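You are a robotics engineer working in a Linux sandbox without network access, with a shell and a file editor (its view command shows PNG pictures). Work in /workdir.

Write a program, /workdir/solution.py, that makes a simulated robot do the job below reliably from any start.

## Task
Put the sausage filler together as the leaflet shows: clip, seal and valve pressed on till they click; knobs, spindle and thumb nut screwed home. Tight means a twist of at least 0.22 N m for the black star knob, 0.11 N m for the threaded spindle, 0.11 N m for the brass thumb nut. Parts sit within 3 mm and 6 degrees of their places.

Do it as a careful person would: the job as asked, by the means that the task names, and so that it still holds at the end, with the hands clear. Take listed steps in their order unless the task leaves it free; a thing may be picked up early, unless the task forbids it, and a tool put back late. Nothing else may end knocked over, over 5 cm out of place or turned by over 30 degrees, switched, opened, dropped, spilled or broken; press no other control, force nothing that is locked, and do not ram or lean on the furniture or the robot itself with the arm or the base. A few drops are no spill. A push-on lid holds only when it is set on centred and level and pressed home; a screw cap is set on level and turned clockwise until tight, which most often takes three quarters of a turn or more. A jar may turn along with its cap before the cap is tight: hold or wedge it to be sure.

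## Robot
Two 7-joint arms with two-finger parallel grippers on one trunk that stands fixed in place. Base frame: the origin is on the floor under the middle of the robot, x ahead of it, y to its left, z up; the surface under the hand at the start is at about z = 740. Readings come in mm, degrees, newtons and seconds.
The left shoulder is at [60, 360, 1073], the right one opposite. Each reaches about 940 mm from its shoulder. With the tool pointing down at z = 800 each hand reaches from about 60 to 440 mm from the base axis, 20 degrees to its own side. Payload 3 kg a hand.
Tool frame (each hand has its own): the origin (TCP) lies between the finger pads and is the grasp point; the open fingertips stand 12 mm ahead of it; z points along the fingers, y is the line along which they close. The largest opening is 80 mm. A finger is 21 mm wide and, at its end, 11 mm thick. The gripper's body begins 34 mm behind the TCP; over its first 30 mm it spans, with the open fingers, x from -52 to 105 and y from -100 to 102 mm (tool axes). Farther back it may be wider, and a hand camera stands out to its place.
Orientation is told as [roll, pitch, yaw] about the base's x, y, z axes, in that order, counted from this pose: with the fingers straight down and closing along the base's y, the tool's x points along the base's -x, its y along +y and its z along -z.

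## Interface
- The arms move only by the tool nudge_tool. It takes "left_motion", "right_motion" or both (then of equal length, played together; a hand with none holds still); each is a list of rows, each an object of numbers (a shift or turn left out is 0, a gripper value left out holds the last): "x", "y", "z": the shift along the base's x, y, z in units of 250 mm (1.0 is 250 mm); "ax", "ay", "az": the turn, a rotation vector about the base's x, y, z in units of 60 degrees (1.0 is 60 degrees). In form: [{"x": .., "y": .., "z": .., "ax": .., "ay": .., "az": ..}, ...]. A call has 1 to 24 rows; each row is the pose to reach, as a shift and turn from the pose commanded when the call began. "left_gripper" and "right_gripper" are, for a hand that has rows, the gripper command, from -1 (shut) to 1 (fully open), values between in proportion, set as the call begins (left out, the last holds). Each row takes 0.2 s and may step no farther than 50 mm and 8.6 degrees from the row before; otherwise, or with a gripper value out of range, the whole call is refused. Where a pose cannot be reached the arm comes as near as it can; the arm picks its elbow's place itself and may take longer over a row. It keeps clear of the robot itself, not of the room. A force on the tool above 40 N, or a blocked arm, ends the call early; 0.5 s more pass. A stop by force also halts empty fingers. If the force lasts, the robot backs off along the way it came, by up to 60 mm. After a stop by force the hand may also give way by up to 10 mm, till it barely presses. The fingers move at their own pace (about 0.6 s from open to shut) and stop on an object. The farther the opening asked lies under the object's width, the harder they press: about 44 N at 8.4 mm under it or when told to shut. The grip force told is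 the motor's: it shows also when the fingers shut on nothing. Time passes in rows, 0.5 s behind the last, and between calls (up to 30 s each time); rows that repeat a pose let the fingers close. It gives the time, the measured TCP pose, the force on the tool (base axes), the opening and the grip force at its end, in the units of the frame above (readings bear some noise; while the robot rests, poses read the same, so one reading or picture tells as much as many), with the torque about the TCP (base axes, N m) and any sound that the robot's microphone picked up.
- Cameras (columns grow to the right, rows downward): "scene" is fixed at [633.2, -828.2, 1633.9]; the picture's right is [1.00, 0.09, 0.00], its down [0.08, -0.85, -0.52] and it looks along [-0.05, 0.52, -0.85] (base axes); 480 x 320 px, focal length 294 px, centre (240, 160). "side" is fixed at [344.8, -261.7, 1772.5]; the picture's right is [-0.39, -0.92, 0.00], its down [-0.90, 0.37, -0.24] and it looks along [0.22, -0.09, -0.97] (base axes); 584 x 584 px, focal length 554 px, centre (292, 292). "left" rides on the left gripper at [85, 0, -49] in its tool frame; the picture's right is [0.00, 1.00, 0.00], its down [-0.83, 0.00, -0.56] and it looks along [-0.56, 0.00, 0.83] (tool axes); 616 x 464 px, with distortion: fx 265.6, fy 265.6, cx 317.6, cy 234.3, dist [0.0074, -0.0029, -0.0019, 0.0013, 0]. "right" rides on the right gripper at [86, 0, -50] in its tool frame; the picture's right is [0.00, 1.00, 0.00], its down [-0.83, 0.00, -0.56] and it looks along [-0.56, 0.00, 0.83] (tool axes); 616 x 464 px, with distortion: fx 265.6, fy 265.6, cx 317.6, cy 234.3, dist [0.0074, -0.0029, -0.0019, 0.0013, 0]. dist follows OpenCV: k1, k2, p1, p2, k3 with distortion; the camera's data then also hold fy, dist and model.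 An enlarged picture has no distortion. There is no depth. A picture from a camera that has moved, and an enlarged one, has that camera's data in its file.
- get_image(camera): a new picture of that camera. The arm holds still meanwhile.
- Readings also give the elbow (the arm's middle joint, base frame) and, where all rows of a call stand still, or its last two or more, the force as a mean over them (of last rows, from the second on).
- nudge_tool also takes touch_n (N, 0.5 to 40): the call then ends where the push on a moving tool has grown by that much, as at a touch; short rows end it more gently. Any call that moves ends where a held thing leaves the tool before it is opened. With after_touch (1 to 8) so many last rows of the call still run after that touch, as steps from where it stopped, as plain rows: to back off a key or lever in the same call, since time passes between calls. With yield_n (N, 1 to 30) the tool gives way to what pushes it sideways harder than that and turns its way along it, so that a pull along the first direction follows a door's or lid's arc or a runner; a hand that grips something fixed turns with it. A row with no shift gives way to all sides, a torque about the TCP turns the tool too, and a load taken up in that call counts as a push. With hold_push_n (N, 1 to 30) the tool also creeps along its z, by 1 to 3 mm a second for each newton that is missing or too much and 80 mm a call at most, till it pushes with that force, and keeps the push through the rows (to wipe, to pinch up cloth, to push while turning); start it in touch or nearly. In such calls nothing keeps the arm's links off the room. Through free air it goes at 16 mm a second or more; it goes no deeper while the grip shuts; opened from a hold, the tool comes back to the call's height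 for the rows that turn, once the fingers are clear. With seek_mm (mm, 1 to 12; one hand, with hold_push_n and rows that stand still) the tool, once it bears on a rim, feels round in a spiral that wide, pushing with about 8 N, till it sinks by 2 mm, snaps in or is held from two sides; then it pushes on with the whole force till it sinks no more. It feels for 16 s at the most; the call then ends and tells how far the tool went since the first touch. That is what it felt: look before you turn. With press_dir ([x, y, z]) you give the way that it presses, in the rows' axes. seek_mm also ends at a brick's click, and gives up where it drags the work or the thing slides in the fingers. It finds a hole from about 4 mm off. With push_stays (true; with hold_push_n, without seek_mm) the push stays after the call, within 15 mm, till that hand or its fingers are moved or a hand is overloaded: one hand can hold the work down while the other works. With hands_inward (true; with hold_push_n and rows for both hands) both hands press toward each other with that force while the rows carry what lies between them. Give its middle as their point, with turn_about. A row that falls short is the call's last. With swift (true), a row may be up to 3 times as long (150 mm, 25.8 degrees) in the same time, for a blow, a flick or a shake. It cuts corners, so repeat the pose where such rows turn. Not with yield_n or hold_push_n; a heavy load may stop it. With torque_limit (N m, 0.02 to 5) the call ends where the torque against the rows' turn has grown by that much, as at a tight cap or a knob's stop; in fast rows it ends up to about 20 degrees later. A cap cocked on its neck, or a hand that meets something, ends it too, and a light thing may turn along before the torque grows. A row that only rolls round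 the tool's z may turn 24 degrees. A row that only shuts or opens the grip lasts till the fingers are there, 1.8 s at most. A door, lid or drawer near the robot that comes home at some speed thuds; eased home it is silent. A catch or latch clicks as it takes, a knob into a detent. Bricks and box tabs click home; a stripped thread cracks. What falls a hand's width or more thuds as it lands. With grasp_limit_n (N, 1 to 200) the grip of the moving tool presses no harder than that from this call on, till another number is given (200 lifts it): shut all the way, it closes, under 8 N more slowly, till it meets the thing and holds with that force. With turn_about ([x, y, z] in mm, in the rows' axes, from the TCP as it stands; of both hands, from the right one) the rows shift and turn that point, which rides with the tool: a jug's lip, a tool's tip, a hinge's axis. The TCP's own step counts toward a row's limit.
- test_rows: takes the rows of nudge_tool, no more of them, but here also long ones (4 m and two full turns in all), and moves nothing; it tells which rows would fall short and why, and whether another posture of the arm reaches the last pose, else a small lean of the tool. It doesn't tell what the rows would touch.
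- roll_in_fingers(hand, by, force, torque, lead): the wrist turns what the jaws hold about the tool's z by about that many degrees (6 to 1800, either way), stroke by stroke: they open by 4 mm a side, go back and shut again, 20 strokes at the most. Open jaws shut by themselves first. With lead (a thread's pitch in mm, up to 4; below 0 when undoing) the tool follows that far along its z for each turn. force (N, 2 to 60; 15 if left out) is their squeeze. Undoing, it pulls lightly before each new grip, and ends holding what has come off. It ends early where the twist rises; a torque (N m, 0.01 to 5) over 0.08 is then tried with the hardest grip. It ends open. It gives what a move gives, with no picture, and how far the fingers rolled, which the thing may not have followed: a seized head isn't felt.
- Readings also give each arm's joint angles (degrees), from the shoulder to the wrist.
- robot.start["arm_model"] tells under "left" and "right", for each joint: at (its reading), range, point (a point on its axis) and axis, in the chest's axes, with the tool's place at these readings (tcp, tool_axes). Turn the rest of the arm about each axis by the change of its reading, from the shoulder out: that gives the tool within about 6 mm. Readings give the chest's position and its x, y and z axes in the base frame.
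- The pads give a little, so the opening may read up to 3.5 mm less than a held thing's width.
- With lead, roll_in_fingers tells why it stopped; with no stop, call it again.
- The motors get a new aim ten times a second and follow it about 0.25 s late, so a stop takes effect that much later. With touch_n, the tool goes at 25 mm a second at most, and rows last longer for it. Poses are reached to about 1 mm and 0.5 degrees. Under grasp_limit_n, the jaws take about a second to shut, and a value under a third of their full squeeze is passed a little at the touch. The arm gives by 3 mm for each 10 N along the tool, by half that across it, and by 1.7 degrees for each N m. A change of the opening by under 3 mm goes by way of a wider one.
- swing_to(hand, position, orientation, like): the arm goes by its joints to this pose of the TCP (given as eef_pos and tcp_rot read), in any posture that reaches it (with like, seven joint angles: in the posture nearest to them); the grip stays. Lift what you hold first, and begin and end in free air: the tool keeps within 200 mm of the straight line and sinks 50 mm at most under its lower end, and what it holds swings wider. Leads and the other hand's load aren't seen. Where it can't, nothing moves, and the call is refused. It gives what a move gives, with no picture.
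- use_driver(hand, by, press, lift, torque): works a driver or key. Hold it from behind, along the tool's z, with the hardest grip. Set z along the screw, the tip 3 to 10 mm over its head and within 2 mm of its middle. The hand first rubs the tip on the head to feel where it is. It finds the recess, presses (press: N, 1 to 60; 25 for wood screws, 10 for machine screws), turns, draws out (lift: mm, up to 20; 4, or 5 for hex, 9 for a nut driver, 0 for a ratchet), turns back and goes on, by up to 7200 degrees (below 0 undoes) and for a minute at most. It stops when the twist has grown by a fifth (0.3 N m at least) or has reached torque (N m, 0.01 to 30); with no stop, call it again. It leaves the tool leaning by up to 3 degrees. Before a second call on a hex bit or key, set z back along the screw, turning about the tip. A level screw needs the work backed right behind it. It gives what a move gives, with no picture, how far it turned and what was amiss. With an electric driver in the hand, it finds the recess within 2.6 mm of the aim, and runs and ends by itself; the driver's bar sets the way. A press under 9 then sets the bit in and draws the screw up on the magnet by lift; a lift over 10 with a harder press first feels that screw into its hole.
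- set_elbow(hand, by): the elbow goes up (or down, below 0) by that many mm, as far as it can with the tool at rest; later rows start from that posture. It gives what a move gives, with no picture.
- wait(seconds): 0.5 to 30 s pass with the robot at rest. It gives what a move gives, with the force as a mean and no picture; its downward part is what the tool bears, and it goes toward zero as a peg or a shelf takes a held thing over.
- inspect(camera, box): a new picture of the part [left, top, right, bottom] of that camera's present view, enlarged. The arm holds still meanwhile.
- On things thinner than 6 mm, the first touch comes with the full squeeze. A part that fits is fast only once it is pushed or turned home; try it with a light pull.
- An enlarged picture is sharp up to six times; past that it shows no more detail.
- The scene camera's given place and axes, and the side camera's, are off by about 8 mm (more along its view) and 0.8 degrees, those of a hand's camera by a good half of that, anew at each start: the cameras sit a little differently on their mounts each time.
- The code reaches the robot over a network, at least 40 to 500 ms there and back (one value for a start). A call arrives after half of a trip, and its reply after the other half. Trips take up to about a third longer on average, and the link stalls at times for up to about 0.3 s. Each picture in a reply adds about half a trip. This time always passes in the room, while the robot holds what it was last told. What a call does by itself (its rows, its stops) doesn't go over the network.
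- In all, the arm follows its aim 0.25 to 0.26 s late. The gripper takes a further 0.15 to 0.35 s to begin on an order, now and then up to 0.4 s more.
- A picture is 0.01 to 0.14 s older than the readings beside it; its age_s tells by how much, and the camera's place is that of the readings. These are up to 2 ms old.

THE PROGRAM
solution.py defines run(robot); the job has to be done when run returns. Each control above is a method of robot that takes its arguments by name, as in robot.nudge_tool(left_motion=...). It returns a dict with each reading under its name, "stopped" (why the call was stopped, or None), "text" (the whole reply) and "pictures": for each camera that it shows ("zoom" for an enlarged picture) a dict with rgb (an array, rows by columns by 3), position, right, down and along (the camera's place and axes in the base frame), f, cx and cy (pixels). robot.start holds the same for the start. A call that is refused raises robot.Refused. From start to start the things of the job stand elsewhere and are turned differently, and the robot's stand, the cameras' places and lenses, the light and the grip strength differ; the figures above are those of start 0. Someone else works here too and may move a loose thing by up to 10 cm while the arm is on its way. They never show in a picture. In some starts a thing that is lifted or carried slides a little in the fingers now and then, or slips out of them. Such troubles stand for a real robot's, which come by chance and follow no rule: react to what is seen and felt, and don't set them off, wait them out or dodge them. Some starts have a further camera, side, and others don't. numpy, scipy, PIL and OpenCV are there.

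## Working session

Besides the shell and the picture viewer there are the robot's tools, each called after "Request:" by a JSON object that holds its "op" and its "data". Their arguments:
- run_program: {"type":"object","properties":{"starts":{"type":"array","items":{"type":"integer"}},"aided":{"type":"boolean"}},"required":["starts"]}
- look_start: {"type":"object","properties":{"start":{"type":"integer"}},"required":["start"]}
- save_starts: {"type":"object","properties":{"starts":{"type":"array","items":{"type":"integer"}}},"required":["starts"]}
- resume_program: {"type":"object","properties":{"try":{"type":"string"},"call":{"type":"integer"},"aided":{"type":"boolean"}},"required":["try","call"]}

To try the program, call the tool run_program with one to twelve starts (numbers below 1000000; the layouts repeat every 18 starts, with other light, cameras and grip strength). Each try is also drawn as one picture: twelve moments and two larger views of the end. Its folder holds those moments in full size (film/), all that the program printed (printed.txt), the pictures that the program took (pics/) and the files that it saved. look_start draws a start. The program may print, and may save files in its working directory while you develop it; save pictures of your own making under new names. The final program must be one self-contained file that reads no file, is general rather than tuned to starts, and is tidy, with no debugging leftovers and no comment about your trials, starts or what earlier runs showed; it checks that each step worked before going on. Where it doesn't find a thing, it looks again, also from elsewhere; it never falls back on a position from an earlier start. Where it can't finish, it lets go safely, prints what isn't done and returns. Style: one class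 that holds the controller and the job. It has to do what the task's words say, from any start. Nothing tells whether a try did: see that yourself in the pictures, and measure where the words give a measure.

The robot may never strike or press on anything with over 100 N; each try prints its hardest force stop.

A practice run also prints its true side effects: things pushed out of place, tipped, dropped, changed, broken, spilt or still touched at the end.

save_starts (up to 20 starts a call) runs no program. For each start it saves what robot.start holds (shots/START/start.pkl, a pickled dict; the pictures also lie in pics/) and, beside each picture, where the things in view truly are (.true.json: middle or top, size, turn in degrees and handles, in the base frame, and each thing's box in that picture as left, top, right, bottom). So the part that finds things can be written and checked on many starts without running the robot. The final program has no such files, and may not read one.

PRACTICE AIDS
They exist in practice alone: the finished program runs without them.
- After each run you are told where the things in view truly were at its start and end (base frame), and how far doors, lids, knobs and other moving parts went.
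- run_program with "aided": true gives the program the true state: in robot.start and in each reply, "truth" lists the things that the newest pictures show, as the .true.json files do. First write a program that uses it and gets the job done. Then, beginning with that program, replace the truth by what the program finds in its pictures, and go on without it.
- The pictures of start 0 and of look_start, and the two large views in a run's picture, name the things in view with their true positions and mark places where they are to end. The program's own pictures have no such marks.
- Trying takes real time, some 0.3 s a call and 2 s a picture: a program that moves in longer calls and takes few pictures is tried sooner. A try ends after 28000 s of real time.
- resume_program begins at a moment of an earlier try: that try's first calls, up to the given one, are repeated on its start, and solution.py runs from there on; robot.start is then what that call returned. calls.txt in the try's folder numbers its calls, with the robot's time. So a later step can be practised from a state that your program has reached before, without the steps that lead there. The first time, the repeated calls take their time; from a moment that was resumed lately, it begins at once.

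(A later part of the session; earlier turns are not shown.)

```bash
cd /workdir; cat src/f_planning.py src/g_job.py
```

```text
# ------------------------------------------------------------------------------------ reach and room
# The hand is a set of rounded boxes in the tool's frame, mirrored in y and endless toward the wrist.
# Each is given as: x from, x to, y from, y to, z of its front, rounding.

HAND = np.array([(-32, 32, -102, 102, -33, 0), (0, 0, 52, 52, -80, 57), (-53, 0, -17, 17, -44, 0),
                 (72, 108, -17, 17, -48, 0), (25, 75, -17, 17, -67, 0)], float)
FINGERS = np.array([(-10.5, 10.5, 0, 12, 12, 0), (-11, 11, 0, 17, -5, 0), (-12, 12, 0, 29, -17, 0)], float)


def tool_pose(place, yaw, lean=0):
    return shift(*place) @ spin(yaw) @ pitch(lean) @ DOWN


def raised(T, height):
    return shift(z=height) @ T


def lean_of(tool):
    return tilt_of(tool @ DOWN)


def wrist_of(arm, tool):
    """Where the tool's axis meets the arm, and where the forearm begins."""
    axis = tool[:3, 2]
    flange = tool[:3, 3] - 207 * axis
    out = flange - arm.shoulder
    out -= axis * (out @ axis)
    return flange, flange - 88 * out / norm(out)


def azimuth(arm, tool):
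    return bearing(wrist_of(arm, tool)[0] - arm.shoulder)


def twist(arm, tool):
    """How far the last joint is wound from the middle of its range."""
    return wrap(yaw_of(tool @ DOWN) - azimuth(arm, tool) - 45 * arm.side)


def strain(arm, tool):
    """Nothing for a pose that the arm takes with ease, and infinite for one beyond it."""
    stretch = norm(wrist_of(arm, tool)[1] - arm.shoulder)
    spare = min((714 - stretch) / 25, (stretch - 205) / 40, (154 - abs(twist(arm, tool))) / 30)
    return np.inf if spare < 0 else 4 * max(0, 1 - spare)


def within_reach(arm, tool):
    """The pose, drawn toward the shoulder or pushed from it as far as the arm needs."""
    for _ in range(3):
        out = wrist_of(arm, tool)[1] - arm.shoulder
        tool = shift(*out[:2] / norm(out[:2]) * (np.clip(norm(out), 235, 708) - norm(out))) @ tool
    return tool


def route(start, end, step, turn=None):
    """Poses along a straight line; turn is the change of heading, by default the shorter way round."""
    headings = [yaw_of(T @ DOWN) for T in (start, end)]
    leans = [turn_of(spin(-heading) @ T @ DOWN) for heading, T in zip(headings, (start, end))]
    turn = wrap(headings[1] - headings[0]) if turn is None else turn
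    count = int(max(gap(start, end) / step, (abs(turn) + norm(leans[1] - leans[0])) / 8)) + 1
    return [shift(*start[:3, 3] + share * (end - start)[:3, 3]) @ spin(headings[0] + share * turn)
            @ pose(turn=leans[0] + share * (leans[1] - leans[0])) @ DOWN for share in np.arange(1, count + 1) / count]


def crossing(arm, start, end, step):
    """A route that keeps within reach and does not wind the last joint past its ends."""
    turn = twist(arm, end) - twist(arm, start) + wrap(azimuth(arm, end) - azimuth(arm, start))
    return [within_reach(arm, T) for T in route(start, end, step, turn)]


def hand_boxes(opening, load=None):
    """The boxes of the fingers, of a load given by its points in the tool's frame, and of the body."""
    boxes = [FINGERS + np.array([0, 0, 1, 1, 0, 0]) * opening / 2]
    if load is not None:
        side = abs(load[:, 1]).max()
        boxes.append([(load[:, 0].min(), load[:, 0].max(), -side, side, load[:, 2].max(), 0)])
    return np.vstack([*boxes, HAND])


def distances(tool, boxes, points):
    """From each point to each box; below zero inside."""
    x, y, z = apply(inv(tool), points).T[..., None]
    x0, x1, y0, y1, front, rounding = boxes.T
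    excess = np.array([np.maximum(x0 - x, x - x1), np.maximum(y0 - abs(y), abs(y) - y1), z - front])
    return np.sqrt((excess.clip(0) ** 2).sum(0)) + excess.max(0).clip(max=0) - rounding


def clearance(arm, tool, boxes, points):
    """The least distances of the points from the fingers or their load, and from the rest of the arm."""
    flange, wrist = wrist_of(arm, tool)
    forearm = (arm.shoulder - wrist) / norm(arm.shoulder - wrist) + 0.45 * UP
    links = np.array([flange + 40 * tool[:3, 2], wrist, wrist + 80 * forearm, wrist + 160 * forearm])
    high = points[points[:, 2] > links[:, 2].min() - 130]
    near = points[(abs(points - tool[:3, 3] + 40 * tool[:3, 2]) < (190, 190, 230)).all(1)]
    least = distances(tool, boxes, near).min(0, initial=60)
    body = min(least[-len(HAND):].min(), norm(high[:, None] - links, axis=2).min(initial=130) - 70)
    return least[:-len(HAND)].min(), body


def headroom(tool, table):
    """How far the fingertips and the hand's body stay above the table."""
    x0, x1, _, y1, front, rounding = hand_boxes(40).T
    up = tool[2, :3]
    lowest = tool[2, 3] + np.minimum(x0 * up[0], x1 * up[0]) - y1 * abs(up[1]) + front * up[2] - rounding - table
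    return lowest[0], lowest[-len(HAND):].min()


def burden(arm, tools, boxes, points, table, margins):
    """How awkward it is to take each of the poses in turn; infinite if the margins can't be kept."""
    cost = max(strain(arm, tool) for tool in tools)
    if np.isinf(cost) or (np.array(headroom(tools[0], table)) < (1.4, 8)).any():
        return np.inf
    spare = np.min([clearance(arm, tool, boxes, points) for tool in tools], axis=0) - margins
    return cost + (np.array([12, 24]) / (spare + 3)).sum() if spare.min() >= 0 else np.inf


def hover(T, grip, distance):
    """The tool's pose that far before it takes a part that is at T."""
    return T @ grip.pose @ shift(z=-distance) if grip.turning else raised(T @ grip.pose, distance)


def turning_grips(name, T, table):
    """The grips by which a fallen part can be taken with the line between the fingers level, the steepest first."""
    found = []
    for place in (place for place in PARTS[name].waists if abs((T @ place.frame)[2, 1]) < 0.14):
        for grip in grips(place.frame, (0,), place.width, min(place.width + 20, 80), place.leans, turning=True):
            tool = T @ grip.pose
            lift = max(0, 2 - headroom(tool, table)[0])
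            grip.pose, grip.seats = inv(T) @ raised(tool, lift), False
            found += [grip] * int(lean_of(tool) < 68 and lift < 10 and headroom(raised(tool, lift), table)[1] > 8)
    return sorted(found, key=lambda grip: lean_of(T @ grip.pose))


def room_between(give, take):
    """How much room two hands have to spare while both are on a part; below zero they are too close."""
    spare = []
    for one, other in ((give, take), (take, give)):
        bodies = hand_bodies(one.pose, one.width + 6) + [(CAMERA_ARM, one.pose)]
        points = np.vstack([apply(T, np.vstack([shape.cloud, shape.vertices])) for shape, T in bodies])
        for opening in (other.width, other.opening):
            least = distances(other.pose, hand_boxes(opening), points).min(0)
            spare += [least[:len(FINGERS)].min() - 2.5, (least[len(FINGERS):].min() - 8) / 2]
    return min(spare)


def meetings(give, take, place):
    """Poses of a part at a place in which the left hand comes to it from the left and the right from the right."""
    left, right = give.pose[:3, 2], take.pose[:3, 2]
    across, down = right - left, right + left + 0.01 * take.pose[:3, 0]
    T = np.eye(4)
    T[:3, :3] = Rotation.align_vectors([(0, 1, 0), -UP], [across, down], [np.inf, 1])[0].as_matrix()
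    rolls = range(0, 360, 30) if norm(down) < 0.7 else range(-90, 1, 30)
    return [shift(*place) @ pitch(roll) @ T @ shift(*-take.pose[:3, 3]) for roll in rolls]


def tipping(shape, grip, heading):
    """Poses in which a held shape can be left on the table so that it comes to rest upright."""
    poses = [rested(shape, tool_pose((0, 0, 0), heading, lean) @ inv(grip)) for lean in range(-150, 151, 3)]
    heights = np.pad([apply(T, shape.cloud.mean(0))[2] for T in poses], 1, constant_values=np.inf)
    ends = np.arange(len(poses)) + np.argmin([heights[:-2], heights[1:-1], heights[2:]], axis=0) - 1
    for _ in range(7):
        ends = ends[ends]
    return [poses[k] for k in range(32, 69) if ends[k - 2] == ends[k + 2] and tilt_of(poses[ends[k]]) < 9
            and (np.array(headroom(poses[k] @ grip, 0)) > (1.5, 8.5)).all()]


def plate_distance(base, points):
    """How far the points are from the base's plate, seen from above."""
    flat = apply(inv(base), points)[:, :2]
    return norm((abs(flat - (0, 5.5)) - (100, 56.5)).clip(0), axis=1)


def pivoting(base, side, angle, step):
    """The base's poses as the post on that side swings round the feet of the other end."""
    feet = base @ shift(-85 * side, 5.5)
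    return [feet @ spin(a) @ inv(feet) @ base for a in np.sign(angle) * span(0, abs(angle), step)]


def in_sweep(path, points):
    """Whether the base's plate comes too close to the points as it goes along the path."""
    near = points[norm(points[:, :2] - path[0][:2, 3], axis=1) < 300]
    if not len(near):
        return False
    least = [plate_distance(base, near).min() for base in path]
    return min(least[1:]) < min(14, least[0] - 2)


# ------------------------------------------------------------------------------------------------ job

READING_NOISE = 0.5 * np.eye(3)  # the covariance of a reading of the tool's place


class FillerJob:
    """The controller and the job.  A step that goes wrong raises RuntimeError and is tried anew."""

    def __init__(self, robot):
        self.robot, self.now = robot, dict(robot.start)
        chest = shift(*self.now["chest position"])
        chest[:3, :3] = np.transpose(self.now["chest axes"])
        self.arms = {}
        for hand, side in (("left", -1), ("right", 1)):
            picture = self.now["pictures"][hand]
            arm = self.arm = self.arms[hand] = Record(
                hand=hand, side=side, shoulder=apply(chest, self.now["arm_model"][hand]["point"][0]),
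                f=picture["f"], centre=np.array([picture["cx"], picture["cy"]]),
                size=np.array(np.shape(picture["rgb"])[1::-1]), doubt=READING_NOISE, calibrated=False)
            arm.tool = self.reading
            arm.mount = inv(arm.tool) @ camera_pose(picture)
            arm.mount[:3, 3] = CAMERA
        self.table = 740.0                      # as the task tells, unless it is felt elsewhere
        self.top = None                         # the map's cells that are on the table
        self.strangers = np.zeros((0, 3))       # points on things that are not the job's
        self.at = {}                            # where the job's things are, apart from the one in the hand
        self.holder = {}                        # what each part sits in or on, if not the table
        self.held = None                        # the part in the hand, and the tool's pose in its frame
        self.lost = set()                       # parts that must be looked for before the work goes on
        self.reserved = np.zeros((0, 3))        # points of the room that the filler is going to need
        self.watching = False                   # whether the left hand is out to look on from the side
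        self.clicked = False                    # whether a click was heard since the last push began
        self.tries = 1                          # how often the present step has been begun
        self.done = []

    # ------------------------------------------------------------------------------------------ moving

    @property
    def reading(self):
        T = shift(*self.now[self.arm.hand + "_eef_pos"])
        T[:3, :3] = Rotation.from_euler("xyz", self.now[self.arm.hand + "_tcp_rot"], degrees=True).as_matrix()
        return T @ DOWN

    @property
    def tool(self):
        return self.arm.tool

    @property
    def width(self):
        return self.now[self.arm.hand + "_width"]

    @property
    def force(self):
        return np.array(self.now[self.arm.hand + "_contact_force"])

    @contextmanager
    def acting(self, hand):
        """Lets that hand act for a while; the other holds still with whatever it has."""
        arm, held = self.arm, self.held
        self.arm, self.held = self.arms[hand], None
        try:
            yield
        finally:
            self.arm, self.held = arm, held

    def call(self, control, **arguments):
        try:
            reply = getattr(self.robot, control)(**arguments)
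        except self.robot.Refused as refusal:
            raise RuntimeError(f"{control} was refused: {refusal}") from None
        self.now.update(reply)
        self.clicked |= "snap" in reply["text"] or "heard: click" in reply["text"]
        return reply

    def track(self, aim, doubt):
        """Weighs the noisy reading of the tool's pose against where it was sent, with that covariance added."""
        miss, turn, doubt = (self.reading - aim)[:3, 3], turn_of(self.reading @ inv(aim)), self.arm.doubt + doubt
        if miss @ inv(doubt + READING_NOISE) @ miss > 21:
            doubt = doubt + 25 * np.eye(3)
        gain = doubt @ inv(doubt + READING_NOISE)
        tool = pose(turn=turn * (1 if norm(turn) > 0.75 else np.trace(gain) / 3)) @ aim
        tool[:3, 3] = aim[:3, 3] + gain @ miss
        self.arm.tool, self.arm.doubt = tool, doubt - gain @ doubt

    def rows(self, poses):
        back, rows, last = inv(self.tool), [], np.zeros(3)
        for T in poses:
            turn = turn_of(T @ back)
            last = turn * (1 - 360 / norm(turn)) if norm(turn - last) > 200 else turn
            numbers = np.r_[(T - self.tool)[:3, 3] / 250, last / 60]
            rows.append(dict(zip(("x", "y", "z", "ax", "ay", "az"), map(float, numbers))))
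        return {self.arm.hand + "_motion": rows}

    def follow(self, poses, opening=None, **options):
        """Plays the poses in one call, and tells whether a touch or a twist ended it."""
        if opening is not None:
            options[self.arm.hand + "_gripper"] = float(np.clip(opening / 40 - 1, -1, 1))
        reading, force, way = self.reading, self.force, (poses[-1] - self.tool)[:3, 3]
        stopped = self.call("nudge_tool", **self.rows(poses), **options)["stopped"] or ""
        surprise = (self.reading - reading)[:3, 3] - (0 if stopped else way)
        if norm(surprise) < 0.25 and angle_between(self.reading, reading) < 1:
            self.arm.tool = self.reading @ inv(reading) @ self.tool  # the noise is the same: nothing new is told
        else:
            slips = (0.14, norm(way) / 200, angle_between(poses[-1], self.tool) / 150,
                     0.3 * max(0, norm(self.force - force) - 2.5))
            self.track(poses[-1], np.sum(np.square(slips)) * np.eye(3) + bool(stopped) * np.outer(way, way))
        if self.held and ("left the tool" in stopped or self.width < 0.4 * self.held.width):
            name, self.at[self.held.name], self.held = self.held.name, self.load, None
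            self.lost.add(name)
            raise RuntimeError(f"the {name} slipped out of the fingers")
        if "limit" in stopped or "blocked" in stopped:
            raise RuntimeError("the hand met something")
        return bool(stopped)

    def move(self, target, step=20, far=False, **options):
        for _ in range(6):
            path = crossing(self.arm, self.tool, target, step) if far else route(self.tool, target, step)
< truncated lines 307-502 >
... """Looks from three sides at a part that may have fallen near a place, and tells whether it is there."""
        size, views = norm(np.ptp(PARTS[name].shape.cloud, axis=0)), []
        place = np.array([*place[:2], self.table + 20 * (plate_distance(self.at["base"], [(*place[:2], 0)])[0] == 0)])
        for winding in (-115, -25, 65):
            self.travel(self.viewpoint(place, 170 + size / 2, 55, winding), 80)
            views.append(self.look(place + size / 4 * UP, size + 60))
        found = locate_fallen(views, name, place, self.occluders([name]))
        if there := found.quality + min(found.score, 250) / 1000 > 0.6:
            self.at[name] = found.pose
        return there

    def find_fallen(self, name, views):
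        """Looks closer at whatever in the wide views is new or has the colour of a part that was lost."""
        spec, others = PARTS[name], [other for other in self.at if other != name]
        radius = norm(np.ptp(spec.shape.cloud, axis=0)) / 2.5
        new = strangers(views, self.bodies(others), self.table, self.top)
        new = new[norm(new[:, None, :2] - self.strangers[:, :2], axis=2).min(1, initial=99) > 20]
        free = self.top & (ground_of(self.bodies(set(others) - {"base"})) == 0)
        patches = [(colour, shape, spec.rest) for colour, shape in spec.colours]
        places = [T[:2, 3] for score, T in sightings(views, patches, self.table, free, 2) if score > 0.45]
        places = sorted(places + clusters(new, radius, 3), key=lambda place: norm(place - self.at[name][:2, 3]))
        return any(self.examine(name, place) for place in places)

    def search_table(self, name, near=None):
        """Looks for a thing round where it was, then all over the table from two sides."""
        tours = [([(x, y) for y in (-700, -480, -260, -40, 180)], 420, winding)
                 for x, winding in ((480, -100), (700, -60))]
        if near is not None:
            tours.insert(0, ([near[:2] + offset for offset in ((-50, -90), (-50, 90), (40, 0))], 330, -100))
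        for tour in tours:
            views = self.overview(*tour)
            found = self.find(name, views)
            if near is not None and PARTS[name].waists:
                found = found and self.examine(name, self.cloud(name).mean(0)) or self.find_fallen(name, views)
            if found:
                return
        raise RuntimeError(f"the {name} is not to be seen")

    def calibrate(self, name):
        """Finds how the camera sits on the hand, and where a thing is, from views all round that thing."""
        points, mount, views = self.cloud(name), self.arm.mount, []
        middle, size = (points.min(0) + points.max(0)) / 2, min(230, norm(np.ptp(points, axis=0)) + 100)
        for winding, lean, elevation in ((-125, 0, 62), (-45, 0, 62), (45, 25, 75), (130, 25, 85), (130, -10, 55)):
            self.travel(self.viewpoint(middle, 270, elevation, winding * self.arm.side, lean), 80)
            views.append(self.look(middle, size))
        for attempt in range(4):
            found = align_camera(views, self.whole(self.family(name)), self.at[name])
            self.displace(name, found.pose @ inv(self.at[name]))
            mount, views = mount @ found.camera, [seen_from(view, view.pose @ found.camera) for view in views]
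            if attempt and found.quality > 0.48:
                self.arm.mount, self.arm.calibrated = mount, True
                return
        self.lost.add(name)
        raise RuntimeError(f"the views of the {name} do not agree")

    def feel_table(self):
        """Checks the table's height with a light touch of the fingertips where it is bare."""
        place = self.free_spots(35, self.at["base"][:3, 3] - (200, 200, 0))[0]
        tool = tool_pose(place, bearing(place - self.arm.shoulder))
        self.travel(raised(tool, 60), 40)
        self.move(raised(tool, 24), step=5, touch_n=6)
        touched = self.move(raised(tool, 2), step=1, touch_n=3)
        height = self.tool[2, 3] - 12
        self.rise(40)
        if touched and 2.2 < abs(height - self.table) < 12:
            for name in self.at:
                self.at[name] = raised(self.at[name], height - self.table)
            self.table = height

    def survey(self):
        """Finds the table, the job's things and whatever else stands there."""
        self.at, self.holder, self.lost = {}, {}, set()
        views, mount = self.overview([(590, y) for y in (-640, -440, -240, -40, 160)]), self.arm.mount
        self.top = table_top(views, self.table)
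        if not self.find("base", views):
            self.search_table("base")
        self.strangers = strangers(views, self.bodies(["base"]), self.table, self.top)
        self.feel_table()
        self.calibrate("base")
        views = [seen_from(view, view.pose @ inv(mount) @ self.arm.mount) for view in views]
        self.top = table_top(views, self.table)
        self.at["block"] = np.eye(4)
        for name, seat in IN_BLOCK.items():
            self.at[name], self.holder[name] = seat, "block"
        for name in ("block", "barrel", "piston", "seal", "bridge", "nozzle", "crank", "clip", "nut",
                     "knob 1", "knob 2"):
            if not self.find(name, views):
                self.search_table(name)
        self.strangers = strangers(views, self.bodies(self.at), self.table, self.top)

    def glance(self):
        """Checks that the things in sight are still where they were, and looks closer at those in doubt."""
        def missing(name, view):
            family = self.family(name)
            found = fit([view], self.bodies(family), self.at[name], (2, 2, 0, 0, 0, 1), (4, 3, 2),
                        self.occluders(family))
            return found.count > 20 and found.quality < 0.33

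        view = self.look()
        for name in [n for n in self.at if n not in self.holder]:
            if (in_sight([view], self.cloud(name).mean(0)) and gap(self.at[name], view.pose) < 450
                    and missing(name, view) and missing(name, self.look_at(name, self.at[name]))):
                self.lost.add(name)
        if self.lost:
            raise RuntimeError("not in sight where it was: " + ", ".join(self.lost))

    def measure(self, name, reach=8, closely=False):
        """Takes the pose of a standing part from close by.  The turn of a marked part is taken only closely."""
        spec, T = PARTS[name], self.at[name]
        views = [self.look_at(name, T)] + ([self.look(apply(T, spec.mark), 55)] if closely else [])
        swing = 15 if closely else 12 if tilt_of(T) > 10 or spec.repeat and spec.mark is None else 0
        found = locate(views, spec.shape, T, reach, swing, self.occluders([name]))
        if found.quality < 0.42:
            self.lost.add("block" if self.holder.get(name) == "block" else name)
            raise RuntimeError(f"the {name} is not where it was")
        seated = closely and name in self.holder
        self.displace(name, about(T[:3, 3], yaw_of(found.pose @ inv(T))) if seated else found.pose @ inv(T))

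    def study(self, name):
        """Measures a part from the side on which the mark that tells its turn is best seen."""
        middle, mark = self.cloud(name).mean(0), apply(self.at[name], PARTS[name].mark)
        views = [self.viewpoint((middle + mark) / 2, 200, 62, winding) for winding in range(-130, 131, 26)]
        self.travel(min(views, key=lambda T: norm(((T @ self.arm.mount)[:3, 3] - mark) * (1, 1, 0.5))
                        + angle_between(T, self.tool) / 30), 80)
        self.measure(name, closely=True)

    # ---------------------------------------------------------------------------- measuring for a fit

    def post_observer(self, name, T):
        """Sets the left hand where its camera has the best side view of a part at T and of its seat."""
        shape, seat, others = PARTS[name].shape, self.seat_of(name), self.bodies(n for n in self.at if n != name)
        point, gripper = apply((T + seat) / 2, shape.cloud.mean(0)), self.gripper("right")
        joints = [self.tool[:3, 3], *wrist_of(self.arm, self.tool), self.now["right_elbow"], self.arm.shoulder]
        right = np.vstack([np.linspace(a, b, 4) for a, b in zip(joints, joints[1:])])

        def merit(tool):
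            arm, distance = self.arm, norm((tool @ self.arm.mount)[:3, 3] - point)
            view = Record(f=arm.f, centre=arm.centre, size=arm.size, pose=tool @ arm.mount, gripper=gripper)
            sight = sum(outline(view, [(shape, U)], others, 2 * arm.f / distance)[2].sum() for U in (T, seat))
            left = np.vstack([tool[:3, 3], np.linspace(wrist_of(arm, tool)[0], arm.shoulder + 150 * UP, 5)])
            apart = norm(left[:, None] - right, axis=2).min()
            return (np.log(sight + 1) - distance / 1000 - 0.6 * (tool[2, 3] - point[2]) / distance
                    - strain(arm, tool) / 20 - max(0, 290 - apart) / 100)

        with self.acting("left"):
            tools = [max((self.viewpoint(point, distance, elevation, winding, elevation - 50)
                          for distance in (320, 400) for elevation in (17, 27)), key=merit)
                     for winding in range(-45, 121, 15)]
            for tool in sorted(tools, key=merit, reverse=True):
                if self.reaches([raised(tool, 60), tool]):
                    self.watching = True
                    self.travel(tool, 80)
                    return

    def dismiss_observer(self):
        if self.watching:
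            with self.acting("left"):
                self.park()
            self.watching = False

    def observe(self, name, T):
        """Side views of a part at T by the left hand's camera, which is lined up with the filler; maybe none."""
        if not self.watching:
            self.post_observer(name, T)
        if not self.watching:
            return []
        filler = [other for other in self.family("base") if other != name]
        base, others = self.at["base"], self.occluders(filler)
        with self.acting("left"):
            views = [self.look_at(name, T), self.look(apply(base, (0, 0, 95)), 280)]
        camera, left = views[0].pose, self.arms["left"]
        poses = [shift(*depth * camera[:3, 2]) @ base for depth in (-14, -7, 0, 7, 14)]
        shifts = lattice(span(-13, 13, 1.3), span(-13, 13, 1.3), [0]) @ camera[:3, :3].T
        camera = base @ inv(search(views[1:], self.whole(filler), poses, shifts, 1.3, others)[0]) @ camera
        for reaches in ((4, 3, 2), (2, 1.2, 1)):
            found = fit([seen_from(view, camera) for view in views], self.bodies(filler), base, (0,) * 6, reaches,
                        others, (3, 3, 6, 0.3, 0.3, 0.3))
            camera = camera @ found.camera
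        if found.quality > 0.55 and not left.calibrated:
            left.mount = left.mount @ shift(*(inv(left.tool @ left.mount) @ camera)[:3, 3] / 2)
        return [seen_from(view, camera) for view in views if found.quality > 0.4]

    def check_filler(self, views, skip=None):
        """Takes the filler's pose anew from these views."""
        filler = [name for name in self.family("base") if name != skip]
        found = fit(views, self.bodies(filler), self.at["base"], (1.5, 1.5, 0, 0, 0, 0.6), (5, 3, 2, 1.2, 1),
                    self.occluders(filler))
        if found.quality < 0.33:
            self.lost.add("base")
            raise RuntimeError("the filler is not where it was")
        self.displace("base", found.motion)

    def check_posts(self):
        """Takes the filler's pose from the tips of its posts, with the bridge held where it hides neither."""
        start, base = self.tool, self.at["base"]
        self.settle(within_reach(self.arm, shift(*45 * base[:3, 1] + 75 * UP) @ start))
        views = [self.look(apply(base, (side * POST, 0, 140)), 55) for side in SIDES]
        found = fit(views, self.bodies(["base"]), base, (1, 2, 0, 0, 0, 2), (4, 3, 2, 1.2, 1), self.occluders(["base"]))
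        self.settle(start)
        if found.quality > 0.4:
            self.displace("base", found.motion)

    def check_load(self, views):
        """Measures how the part sits in the fingers.  One view alone tells only a large slide."""
        spec, tool, load = PARTS[self.held.name], self.tool, self.load
        turns, lead = (span(-18, 18, 6), 0.06) if self.held.name == "barrel" else ([0], 0.12)
        poses = [tool @ pitch(a) @ inv(tool) @ load @ spin(b) for a in span(-36, 36, 4.5) for b in turns]
        shifts = lattice(span(-12, 12, 1.5), [0], span(-6, 15, 1.5)) @ tool[:3, :3].T
        slack = (3, 0.8, 3, 0.7, 4, 2.5) if len(views) > 1 else (1.5, 0.5, 0.15, 0.5, 1.5, 1)
        found = refit(views, spec.shape, load, poses, shifts, tool, slack, self.bodies(self.at), lead)
        if found.quality > 0.4:
            self.held.grip = inv(found.pose) @ tool

    def gauge(self):
        """Measures the part in the hand against the filler, from the hand itself and from the side."""
        name, parent = self.held.name, PARTS[self.held.name].parent
        own = [self.look_at(name, self.load), self.look(self.seat_of(name)[:3, 3], 220)]
        self.check_filler(own)
        if name == "bridge":
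            self.check_posts()
        side = self.observe(name, self.load)
        if parent != "base":
            family = self.family(parent)
            found = fit(own + side, self.bodies(family), self.at[parent], (0.6, 0.6, 0, 0, 0, 3), (2, 1.2, 1),
                        self.occluders(family))
            self.displace(parent, found.motion)
        self.check_load(own[:1] + side[:1])

    def inspect_seat(self, name, least=0.4):
        """Measures a part that is in or above its seat, and gives how far along its way in it is from home."""
        spec = PARTS[name]
        own = [self.look_at(name, self.at[name]), self.look(self.cloud(name).mean(0), 240)]
        self.check_filler(own, name)
        views, others = own[:1] + self.observe(name, self.at[name])[:1], self.occluders([name])
        seat, expected, sag = self.seat_of(name), self.at[name] @ pitch(spec.sags[0]), max(spec.sags)
        swing = spec.repeat / 2 if spec.thread else 12 if spec.repeat == 360 else 0
        start = seat @ spin(yaw_of(inv(seat) @ expected))
        poses = [start @ shift(z=z) @ spin(a) @ pitch(b)
                 for z, a, b in lattice(range(0, spec.entry + 6, 6), span(-swing, swing, 6), spec.sags)]
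        slack = (0.7, 0.7, 2.5, 0.3 + sag / 3, 0.5 + sag / 2, 5 if spec.repeat else 0)
        shifts = np.outer(span(-3, 3, 1.5), seat[:3, 2])
        found = refit(views, spec.shape, expected, poses, shifts, expected, slack, others)
        if found.quality < least:
            self.lost.add(name)
            raise RuntimeError(f"the {name} is not to be seen in its place")
        seen = inv(seat) @ found.pose
        place = seen[:3, 3] * (not spec.thread, not spec.thread, seen[2, 3] > 1.5)
        self.at[name] = seat @ shift(*place) @ spin(yaw_of(seen))
        return seen[2, 3]
```

```bash
cd /workdir; sed -n 112,322p src/g_job.py
```

```text
            raise RuntimeError(f"the {name} slipped out of the fingers")
        if "limit" in stopped or "blocked" in stopped:
            raise RuntimeError("the hand met something")
        return bool(stopped)

    def move(self, target, step=20, far=False, **options):
        for _ in range(6):
            path = crossing(self.arm, self.tool, target, step) if far else route(self.tool, target, step)
            stopped = self.follow(path[:24], **options)
            if stopped or len(path) <= 24:
                break
        return stopped

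    def settle(self, target):
        """Goes to a pose, and again until the readings agree with it."""
        for _ in range(4):
            if gap(self.tool, target) < 0.35 and angle_between(self.tool, target) < 0.25:
                break
            self.move(target, step=8)
        if gap(self.tool, target) > 4.5 or angle_between(self.tool, target) > 2:
            raise RuntimeError("the arm falls short")

    def set_jaws(self, opening, **options):
        self.follow([self.tool] * 2, opening, **options)
        for _ in range(4):
            if abs(self.width - opening) < 2 or (not opening and self.now[self.arm.hand + "_finger_force"] > 8):
                break
            self.follow([self.tool])

    def rise(self, height):
        self.move(raised(self.tool, height), step=12)

    def travel(self, target, opening=None, glance=False):
        """Goes up, across and down, high enough for the hand and its load to pass over everything."""
        start, boxes, points = self.tool, self.boxes(), self.points()
        height = max(start[2, 3], target[2, 3], self.table + (0 if self.held else 195))
        for height in np.arange(height, height + 300, 15):
            ends = [within_reach(self.arm, raised(T, height - T[2, 3])) for T in (start, target)]
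            if all(min(clearance(self.arm, T, boxes, points)) > 22 for T in crossing(self.arm, *ends, 25)):
                break
        if gap(start, ends[0]) > 4:
            self.move(ends[0])
        self.move(ends[1], step=28 if self.held else 36, far=True, opening=opening)
        if glance:
            self.glance()
        if gap(self.tool, target) > 4:
            self.move(target, step=14)

    def reaches(self, stops):
        """Asks the robot whether the arm can take these poses one after the other."""
        poses, last = [], self.tool
        for T in stops:
            poses += crossing(self.arm, last, T, 300)[12::13] + [T]
            last = T
        text = self.call("test_rows", **self.rows(poses))["text"]
        return "fall short" not in text

    def park(self):
        """Takes the hand out to its own side, and unwinds the shoulder if that has come near its ends."""
        hand, place = self.arm.hand, self.arm.shoulder + (190, -340 * self.arm.side, 60)
        tool = tool_pose(place, bearing(place - self.arm.shoulder) + 30 * self.arm.side)
        self.travel(tool, None if self.held else 80)
        if abs(self.now[hand + "_joint angles"][0]) > 80:
            with suppress(RuntimeError):
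                self.call("swing_to", hand=hand, position=self.now[hand + "_eef_pos"],
                          orientation=self.now[hand + "_tcp_rot"], like=[0, 0, 0, 130, 0, 70, 0])
            self.track(tool, 9 * np.eye(3))

    def use(self, hand):
        """Goes on with that hand, once the other is out of its way."""
        if self.arm.hand != hand:
            self.park()
            self.arm = self.arms[hand]

    # ------------------------------------------------------------------------------------ what is where

    @property
    def load(self):
        return self.tool @ inv(self.held.grip)

    def family(self, name):
        """A thing and all that it carries."""
        return [name] + [n for child, holder in self.holder.items() if holder == name for n in self.family(child)]

    def bodies(self, names):
        return [(PARTS[name].shape, self.at[name]) for name in names]

    def occluders(self, skip):
        """All bodies but the skipped ones, the one in the hand included."""
        held = [(PARTS[self.held.name].shape, self.load)] if self.held else []
        return self.bodies(name for name in self.at if name not in skip) + held

    def gripper(self, hand):
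        return hand_bodies(self.arms[hand].tool, self.now[hand + "_width"])

    def cloud(self, name):
        return apply(self.at[name], PARTS[name].shape.cloud)

    def points(self, skip=()):
        return np.vstack([self.strangers] + [self.cloud(name) for name in self.at if name not in skip])

    def boxes(self):
        if not self.held:
            return hand_boxes(80)
        return hand_boxes(self.width, apply(inv(self.held.grip), PARTS[self.held.name].shape.cloud))

    def loose(self):
        return [name for name in STEPS if name in self.at and name not in self.holder]

    def fallen(self, name):
        return bool(PARTS[name].waists) and tilt_of(self.at[name]) > 30

    def seat_of(self, name):
        return self.at[PARTS[name].parent] @ PARTS[name].seat

    def displace(self, name, motion):
        for member in self.family(name):
            self.at[member] = motion @ self.at[member]

    def whole(self, names):
        """The shape of several things as one, in the frame of the first."""
        if len(names) == 1:
            return PARTS[names[0]].shape
        return solid(*[(apply(inv(self.at[names[0]]) @ T, shape.vertices), shape.faces)
                       for shape, T in self.bodies(names)])

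    # ----------------------------------------------------------------------------------------- looking

    def look(self, point=None, size=0):
        """A view of the hand's camera: all of it, or size mm round a point."""
        arm, camera, corner, extent = self.arm, self.tool @ self.arm.mount, np.zeros(2), self.arm.size
        if point is not None:
            seen = apply(inv(camera), point)
            extent = arm.size * np.clip(size * arm.f / max(seen[2], 20) / arm.size[1], 0.17, 1)
            corner = np.clip(to_pixels(arm, seen) - extent / 2, 0, arm.size - extent)
        reply = self.call("inspect", camera=arm.hand, box=[int(v) for v in (*corner, *corner + extent)])
        return make_view(reply["pictures"]["zoom"], camera, self.gripper("left") + self.gripper("right"))

    def look_at(self, name, T):
        points = apply(T, PARTS[name].shape.cloud)
        return self.look((points.min(0) + points.max(0)) / 2, 1.05 * norm(np.ptp(points, axis=0)) + 25)

    def viewpoint(self, point, distance, elevation, winding, lean=0):
        """A free pose whose camera looks at the point from about that far and that steeply."""
        yaw = bearing(point - self.arm.shoulder) + 45 * self.arm.side + winding
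        tool = tool_pose((0, 0, 0), yaw, lean)
        camera = point + apply(spin(yaw) @ pitch(elevation), (-distance, 0, 0))
        tool = shift(*camera - (tool @ self.arm.mount)[:3, 3]) @ tool
        boxes, points = self.boxes(), self.points()
        for _ in range(30):
            tool = within_reach(self.arm, tool)
            if min(*clearance(self.arm, tool, boxes, points), *headroom(tool, self.table)) > 28:
                break
            tool = raised(tool, 12)
        return tool

    def overview(self, places, height=450, winding=-120):
        """Wide views from above the given places."""
        views = []
        for x, y in places:
            self.travel(self.viewpoint(np.array([x, y, self.table]), height, 90, winding, 24), 80)
            views.append(self.look())
        return views

    def identify(self, name, views, allowed):
        """The places where the views may show a thing that is on the table, likeliest first."""
        spec = PARTS[name]
        patches = [(colour, shape, spec.rest) for colour, shape in spec.colours]
        if self.holder.get("valve") == name == "block":
            patches.append(("blue", SHAPES["valve"], IN_BLOCK["valve"]))
        shape, found = self.whole(self.family(name)), []
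        swing = 180 if tilt_of(spec.rest) > 10 else spec.repeat / 2
        seen = sightings(views, patches, self.table, allowed, 5 if "knob" in name else 3)
        for score, T in seen:
            if score > max(0.7, seen[0][0] - 0.22):
                near = [n for n in self.at if n not in self.family(name) and gap(self.at[n], T) < 250]
                located = locate(views, shape, T @ spec.rest, 16, swing, self.bodies(near))
                if located.quality > 0.4:
                    found.append((score + located.quality, located.pose))
        return [T for _, T in sorted(found, key=lambda pair: -pair[0])]

    def find(self, name, views):
        """Looks for a thing in wide views, on ground that no other known thing takes."""
        taken = ground_of(self.bodies(n for n in self.at if n not in self.family(name)))
        found = self.identify(name, views, self.top & (cv2.dilate(taken, disc(4)) == 0))
        if "knob" in name:
            found = sorted(found, key=lambda T: gap(T, self.at.get(name, self.at["block"])))
            found = (T for T in map(self.true_knob, found) if T is not None)
        for T in found:
            if name in self.at:
                self.displace(name, T @ inv(self.at[name]))
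            self.at[name] = T
            return True
        return False

    def true_knob(self, guess):
        """The pose of a knob from close by, unless it is the smaller knob of another kit."""
        self.travel(self.viewpoint(guess[:3, 3], 190, 65, -45), 80)
        view = self.look(guess[:3, 3] + 15 * UP, 75)
        ours, theirs = (locate([view], shape, guess, 8, 30) for shape in (SHAPES["knob"], LOOK_ALIKE))
        return ours.pose if ours.quality > max(0.45, theirs.quality) else None

    def examine(self, name, place):
        """Looks from three sides at a part that may have fallen near a place, and tells whether it is there."""
        size, views = norm(np.ptp(PARTS[name].shape.cloud, axis=0)), []
        place = np.array([*place[:2], self.table + 20 * (plate_distance(self.at["base"], [(*place[:2], 0)])[0] == 0)])
        for winding in (-115, -25, 65):
            self.travel(self.viewpoint(place, 170 + size / 2, 55, winding), 80)
            views.append(self.look(place + size / 4 * UP, size + 60))
        found = locate_fallen(views, name, place, self.occluders([name]))
        if there := found.quality + min(found.score, 250) / 1000 > 0.6:
```

```bash
cd /workdir; cat src/h_plans.py
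```

```text
    # ---------------------------------------------------------------------------------------- planning

    def pick_cost(self, name, T, grip, points):
        """How awkward it is to take a part at T by this grip, or to leave it there.  Late tries need less room."""
        tool = T @ grip.pose
        margins = np.array([3, 4]) - np.clip(self.tries - 2, 0, 3)
        cost = burden(self.arm, (tool, hover(T, grip, 45)), hand_boxes(grip.opening), points, self.table, margins)
        if np.isinf(cost) or distances(grip.pose, HAND, PARTS[name].shape.cloud).min() < 3:
            return np.inf
        return cost + lean_of(tool) / 12 + grip.handicap

    def grips_on(self, name):
        return turning_grips(name, self.at[name], self.table) if self.fallen(name) else PARTS[name].grips

    def picks(self, name, points):
        """The grips by which a part can be taken where it lies, with their costs, the best first."""
        costs = [(self.pick_cost(name, self.at[name], grip, points), grip) for grip in self.grips_on(name)]
        return sorted((pair for pair in costs if np.isfinite(pair[0])), key=lambda pair: pair[0])

    def best_turn(self, name, grip, release, points, known):
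        """The turn at which a part is best seated with the tool at that pose on it, and how awkward that is."""
        spec, costs = PARTS[name], {}
        margins = np.array([spec.margin, 3]) - 1.8 * bool(self.held)
        seat = self.at[spec.parent] @ spec.seat
        turns = range(0, 360, 90 if name == "crank" else spec.repeat or 15)
        if name == "nozzle":
            turns = [bearing(inv(seat)[:3, :3] @ UP) - bearing(-grip[:3, 2])]
        for turn in turns:
            tools = [seat @ spin(turn) @ shift(z=depth) @ grip for depth in (spec.stop, spec.entry + 6)]
            key = np.round(tools[0], 1).tobytes()
            if key not in known:
                known[key] = burden(self.arm, tools, hand_boxes(release), points, self.table, margins)
                known[key] += lean_of(tools[0]) / 6 - twist(self.arm, tools[0]) / 150 if spec.thread else 0
            costs[turn] = known[key] + (angle_between(tools[0], self.tool) / 200 if self.held else 0)
            if name == "crank":
                costs[turn] += abs(wrap(yaw_of(inv(self.at["base"]) @ seat) + turn)) // 45 * 6
            if name == "barrel":
                costs[turn] += grip[1, 3] / 20
        return min(costs.items(), key=lambda pair: pair[1])

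    def seatings(self, name):
        """The grips by which a part can be seated, each with its cost and the part's best turn."""
        points, known, found = self.points([name]), {}, []
        for grip in PARTS[name].grips:
            if grip.seats and not (PARTS[name].upright and lean_of(grip.pose) > 4):
                turn, cost = self.best_turn(name, grip.pose, grip.release, points, known)
                found += [(cost, grip, turn)] * int(np.isfinite(cost))
        return found

    def free_spots(self, radius, near, skip=(), taker="right"):
        """Places on the table with room for a thing of that radius, the handiest for this hand and the next first."""
        free = self.top.astype(np.uint8)
        free[cells_of(np.vstack([self.points(skip), self.reserved]))] = 0
        room = cv2.distanceTransform(cv2.morphologyEx(free, cv2.MORPH_OPEN, disc(8)), cv2.DIST_L2, 5) * CELL
        spots = lattice(XS[::10], YS[::10], [self.table])
        spare = room[cells_of(spots)] - radius
        away = np.array([norm((spots - arm.shoulder)[:, :2], axis=1) for arm in (self.arm, self.arms[taker])])
        costs = 70 / spare.clip(1) + norm(spots - near, axis=1) / 200 + ((abs(away - 540) / 200) ** 4).mean(0)
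        usable = (spare > 18) & (away > 330).all(0) & (away < 770).all(0)
        return [spots[k] for k in np.argsort(costs) if usable[k]]

    def ways_up(self, name, picks):
        """Costs, grips and poses by which one hand can leave a fallen part upright, the best first."""
        ways = [(cost + tilt_of(T) / 3, grip, T) for cost, grip in picks[:60]
                for T in tipping(PARTS[name].shape, grip.pose, yaw_of(self.at[name] @ grip.pose @ DOWN))]
        return sorted(ways, key=lambda way: way[0])

    def handovers(self, name, takes):
        """Ways to pass a fallen part on: a cost, the left's grip, one of those for the right, and where they meet."""
        left, right, points, found = self.arms["left"], self.arms["right"], self.points([name]), []
        place = (*(left.shoulder + right.shoulder)[:2] / 2 + (400, 0), self.table + 310)
        gives = self.grips_on(name)
        for give in gives[::len(gives) // 50 | 1]:
            opposed = sorted(takes, key=lambda take: take.pose[:3, 2] @ give.pose[:3, 2] + lean_of(take.pose) / 40)
            rooms = [(room_between(give, take), take) for take in opposed[:24:len(takes) // 50 + 1]]
            for room, take in sorted(rooms, key=lambda pair: -min(pair[0], 6))[:4]:
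                for T in meetings(give, take, place) if room > 0 else ():
                    cost = sum(burden(arm, [tool], hand_boxes(80), points, self.table, (15, 15))
                               + abs(twist(arm, tool)) / 60 + max(0, lean_of(tool) - 90) / 5
                               for arm, tool in ((left, T @ give.pose), (right, T @ take.pose)))
                    found += [(cost + 12 / (room + 2), give, take, T)] * int(np.isfinite(cost))
        return sorted(found, key=lambda way: way[0])

    def plan_aside(self, name, wanted):
        """Grips and free places for a loose part, where it can be taken by one of the wanted grips.

        A fallen part is left upright if the hand can do that, or else where it can be stood up or passed on.
        """
        shape, points, taker = PARTS[name].shape, self.points([name]), "right"
        later, picks, options = np.vstack([points, self.reserved]), self.picks(name, points), []
        ways = [(cost, grip, rested(shape, self.at[name])) for cost, grip in picks[:8]]
        if self.fallen(name):
            leaning = [(0, grip) for grip in self.grips_on(name)[::-1]]
            if upright := self.ways_up(name, picks):
                ways, wanted = upright[:16], []
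            elif upright := self.ways_up(name, leaning):
                wanted = [way[1] for way in upright]
            else:
                taker, wanted = "left", [way[1] for way in self.handovers(name, wanted)[:36:3]]
        if not ways:
            return []
        radius = norm(apply(ways[0][2], shape.cloud)[:, :2], axis=1).max()
        spots = self.free_spots(radius, self.cloud(name).mean(0), [name], taker)
        for rank, spot in enumerate(spots[:90:3]):
            for angle in range(-180, 180, 30):
                place = shift(*spot) @ spin(angle)
                with self.acting(taker):
                    again = [self.pick_cost(name, place @ ways[0][2], grip, later) for grip in wanted[:12]]
                again = min(again, default=0) + rank / 4 + abs(angle) / 180
                options += [(cost + again + self.pick_cost(name, place @ T, grip, points), grip, place @ T)
                            for cost, grip, T in ways if np.isfinite(again)]
            if rank >= 2 and any(np.isfinite(cost) for cost, _, _ in options):
                break
        return [(grip, T) for cost, grip, T in sorted(options, key=lambda entry: entry[0])[:8] if np.isfinite(cost)]

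    def shoves(self, name):
        """Strokes by which the shut fingers can push a part to where it is easier to take, the best first.

        Each is given as a cost, the tool's first and last pose, and the part's shift.
        """
        cloud, points, boxes, found = self.cloud(name), self.points([name]), hand_boxes(0), []
        floor, choice = max(cloud[:, 2].min(), self.table), self.grips_on(name)
        obstacles = KDTree(points[points[:, 2] > floor + 3])
        for heading, length in lattice(ALL_ROUND, (45, 80, 120)):
            way = apply(spin(heading), (1, 0, 0))
            room = [obstacles.query(cloud + distance * way)[0].min() for distance in span(0, length, 10)]
            if min(room) < min(8, room[0] - 1) or not self.top[cells_of(cloud + (length + 60) * way)].all():
                continue
            motion = shift(*length * way + (self.table - floor) * UP)
            later = [self.pick_cost(name, motion @ self.at[name], grip, points) for grip in choice[:24]]
            later = min([*later, 60 - min(room[-1], 100) / 5]) + length / 30
            for turn, lean in lattice(range(0, 360, 90), (0, 15, -15, 30, -30)):
                tool = tool_pose(cloud.mean(0), heading + turn, lean)
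                tool = raised(tool, 3 - headroom(tool, floor)[0])
                backs = span(0, 130, 2.5)
                least = distances(tool, boxes, cloud + backs[:, None, None] * way).min(0)
                back = backs[least.min(1) < 5].max(initial=0) + 2.5
                tools = [shift(*(distance - back) * way) @ tool for distance in (0, length / 2, length + 7)]
                cost = burden(self.arm, [*tools, raised(tools[0], 45)], boxes, points, floor, (2, 4))
                if np.isfinite(cost) and least[:, len(FINGERS):][backs >= back - 7].min() > 3:
                    found.append((cost + later + (abs(lean) + back) / 12, tools[0], tools[2], motion))
        return sorted(found, key=lambda stroke: stroke[0])

    def filler_cloud(self, base, before=None):
        """Points of the filler with its base at that pose, as it is going to be before that step."""
        at = {"base": base}
        for name in STEPS[:STEPS.index(before) if before else None]:
            at[name] = at[PARTS[name].parent] @ PARTS[name].seat
        return np.vstack([apply(T, PARTS[name].shape.cloud) for name, T in at.items()])

    def hemmed_in(self, base):
        """The parts that could not be taken when their turn comes, with the filler built at that pose."""
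        block = [self.cloud(name) for name in self.family("block")]
        fixed = np.vstack([self.strangers, block[0]])
        found = set()
        for name in self.loose() + self.family("block")[1:]:
            if gap(self.at[name], base) < 260:
                others = block[1:] if name not in self.holder else []
                points = np.vstack([fixed, self.filler_cloud(base, name), *others])
                if not any(np.isfinite(self.pick_cost(name, self.at[name], grip, points))
                           for grip in self.grips_on(name)) and self.picks(name, fixed):
                    found.add(name)
        return found

    def nozzle_room(self, base):
        """What is in the way of the nozzle and the clip with the base at that pose."""
        nozzle = base @ PARTS["barrel"].seat @ PARTS["nozzle"].seat
        tools = [base @ tool_pose((0, -FLANGE - reach, 45), 90) for reach in (35, 66)]
        tools.append(base @ tool_pose((0, -FLANGE, 70), 90, -25))
        if np.isinf(max(strain(self.arm, tool) for tool in tools)):
            return {"out of reach"}
        tube = apply(nozzle, lattice([0], [0], span(0, 115, 10)))
        clouds = {name: self.cloud(name) for name in self.at if name not in self.family("base") + ["barrel", "nozzle"]}
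        return {name for name, points in {**clouds, "strangers": self.strangers}.items() if len(points) and (
            min(min(clearance(self.arm, tool, hand_boxes(40), points)) for tool in tools) < 10
            or norm((points[:, None] - tube) * (1, 1, 0.8), axis=2).min() < 27)}

    def post_grip(self, path, side, points):
        """A grip on a post that can be kept while the base goes along the path."""
        options = []
        for grip in PARTS["base"].grips:
            tools = [B @ shift(side * POST) @ grip.pose for B in (path[0], path[len(path) // 2], path[-1])]
            if abs(twist(self.arm, tools[2]) - twist(self.arm, tools[0])) < 170:
                cost = sum(burden(self.arm, [T], hand_boxes(grip.opening), points, self.table, (4, 6)) for T in tools)
                options.append((cost + lean_of(grip.pose) / 3, grip))
        cost, grip = min(options, key=lambda pair: pair[0])
        return Record(**{**vars(grip), "pose": shift(side * POST) @ grip.pose}) if np.isfinite(cost) else None

    def plan_base(self, stations, loose):
        """The cheapest way to walk the base to where the filler can be built, not by its former stations.

        Gives the pivots, those of the loose parts that are in the way, and the points that must stay free.
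        """
        filler = self.family("base")
        clouds = {name: self.cloud(name) for name in self.at if name not in filler}
        clouds["strangers"] = self.strangers
        fixed = self.points([*loose, *filler])
        plate = lattice(span(-110, 110, 20), span(-60, 72, 20), [0])
        ahead = lattice(span(-45, 45, 15), span(-195, -60, 15), [0])
        queue, visited, order = [(0, 0, "reached", self.at["base"], [], set())], set(), itertools.count(1)
        while queue and next(order) < 100000:
            cost, _, stage, base, pivots, blockers = heapq.heappop(queue)
            if stage == "checked":
                swept = [apply(B, plate) for _, path in pivots for B in path]
                return pivots, blockers, np.vstack([self.filler_cloud(base), apply(base, ahead), *swept])
            if stage == "roomy":
                if all(self.post_grip(path, side, fixed) is not None for side, path in pivots):
                    more = self.hemmed_in(base) - blockers
                    if more <= loose:
                        heapq.heappush(queue, (cost + len(more), next(order), "checked", base, pivots, blockers | more))
                continue
            heading = bearing(base[:3, 3] - self.arm.shoulder) - yaw_of(base)
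            work = max(strain(self.arm, base @ tool_pose(point, heading))
                       for point in ((POST, 0, 225), (-POST, 0, 225), (0, 0, 310)))
            if np.isfinite(work) and (more := self.nozzle_room(base) - blockers) <= loose:
                heapq.heappush(queue, (cost + len(more) + work / 3, next(order), "roomy",
                                       base, pivots, blockers | more))
            for side, angle in lattice(SIDES, (-90, -70, -50, -32, -16, 16, 32, 50, 70, 90)):
                path = pivoting(base, side, angle, 10)
                key = tuple(np.round([*path[-1][:2, 3] / 14, yaw_of(path[-1]) / 9]))
                posts = [apply(B, (side * POST, 0, 0)) for B in (path[0], path[-1])]
                if key in visited or len(pivots) > 4 or norm((posts - self.arm.shoulder)[:, :2], axis=1).max() > 860:
                    continue
                if any(gap(path[-1], B) < 12 and angle_between(path[-1], B) < 6 for B in stations):
                    continue
                hit = {name for name, points in clouds.items() if in_sweep(path, points)}
                if hit <= loose and self.top[cells_of(apply(path[-1], plate * 1.15))].all():
                    visited.add(key)
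                    heapq.heappush(queue, (cost + 1 + abs(angle) / 250 + len(hit - blockers), next(order), "reached",
                                           path[-1], pivots + [(side, path)], blockers | hit))
        raise RuntimeError("there is no place to build the filler")
```

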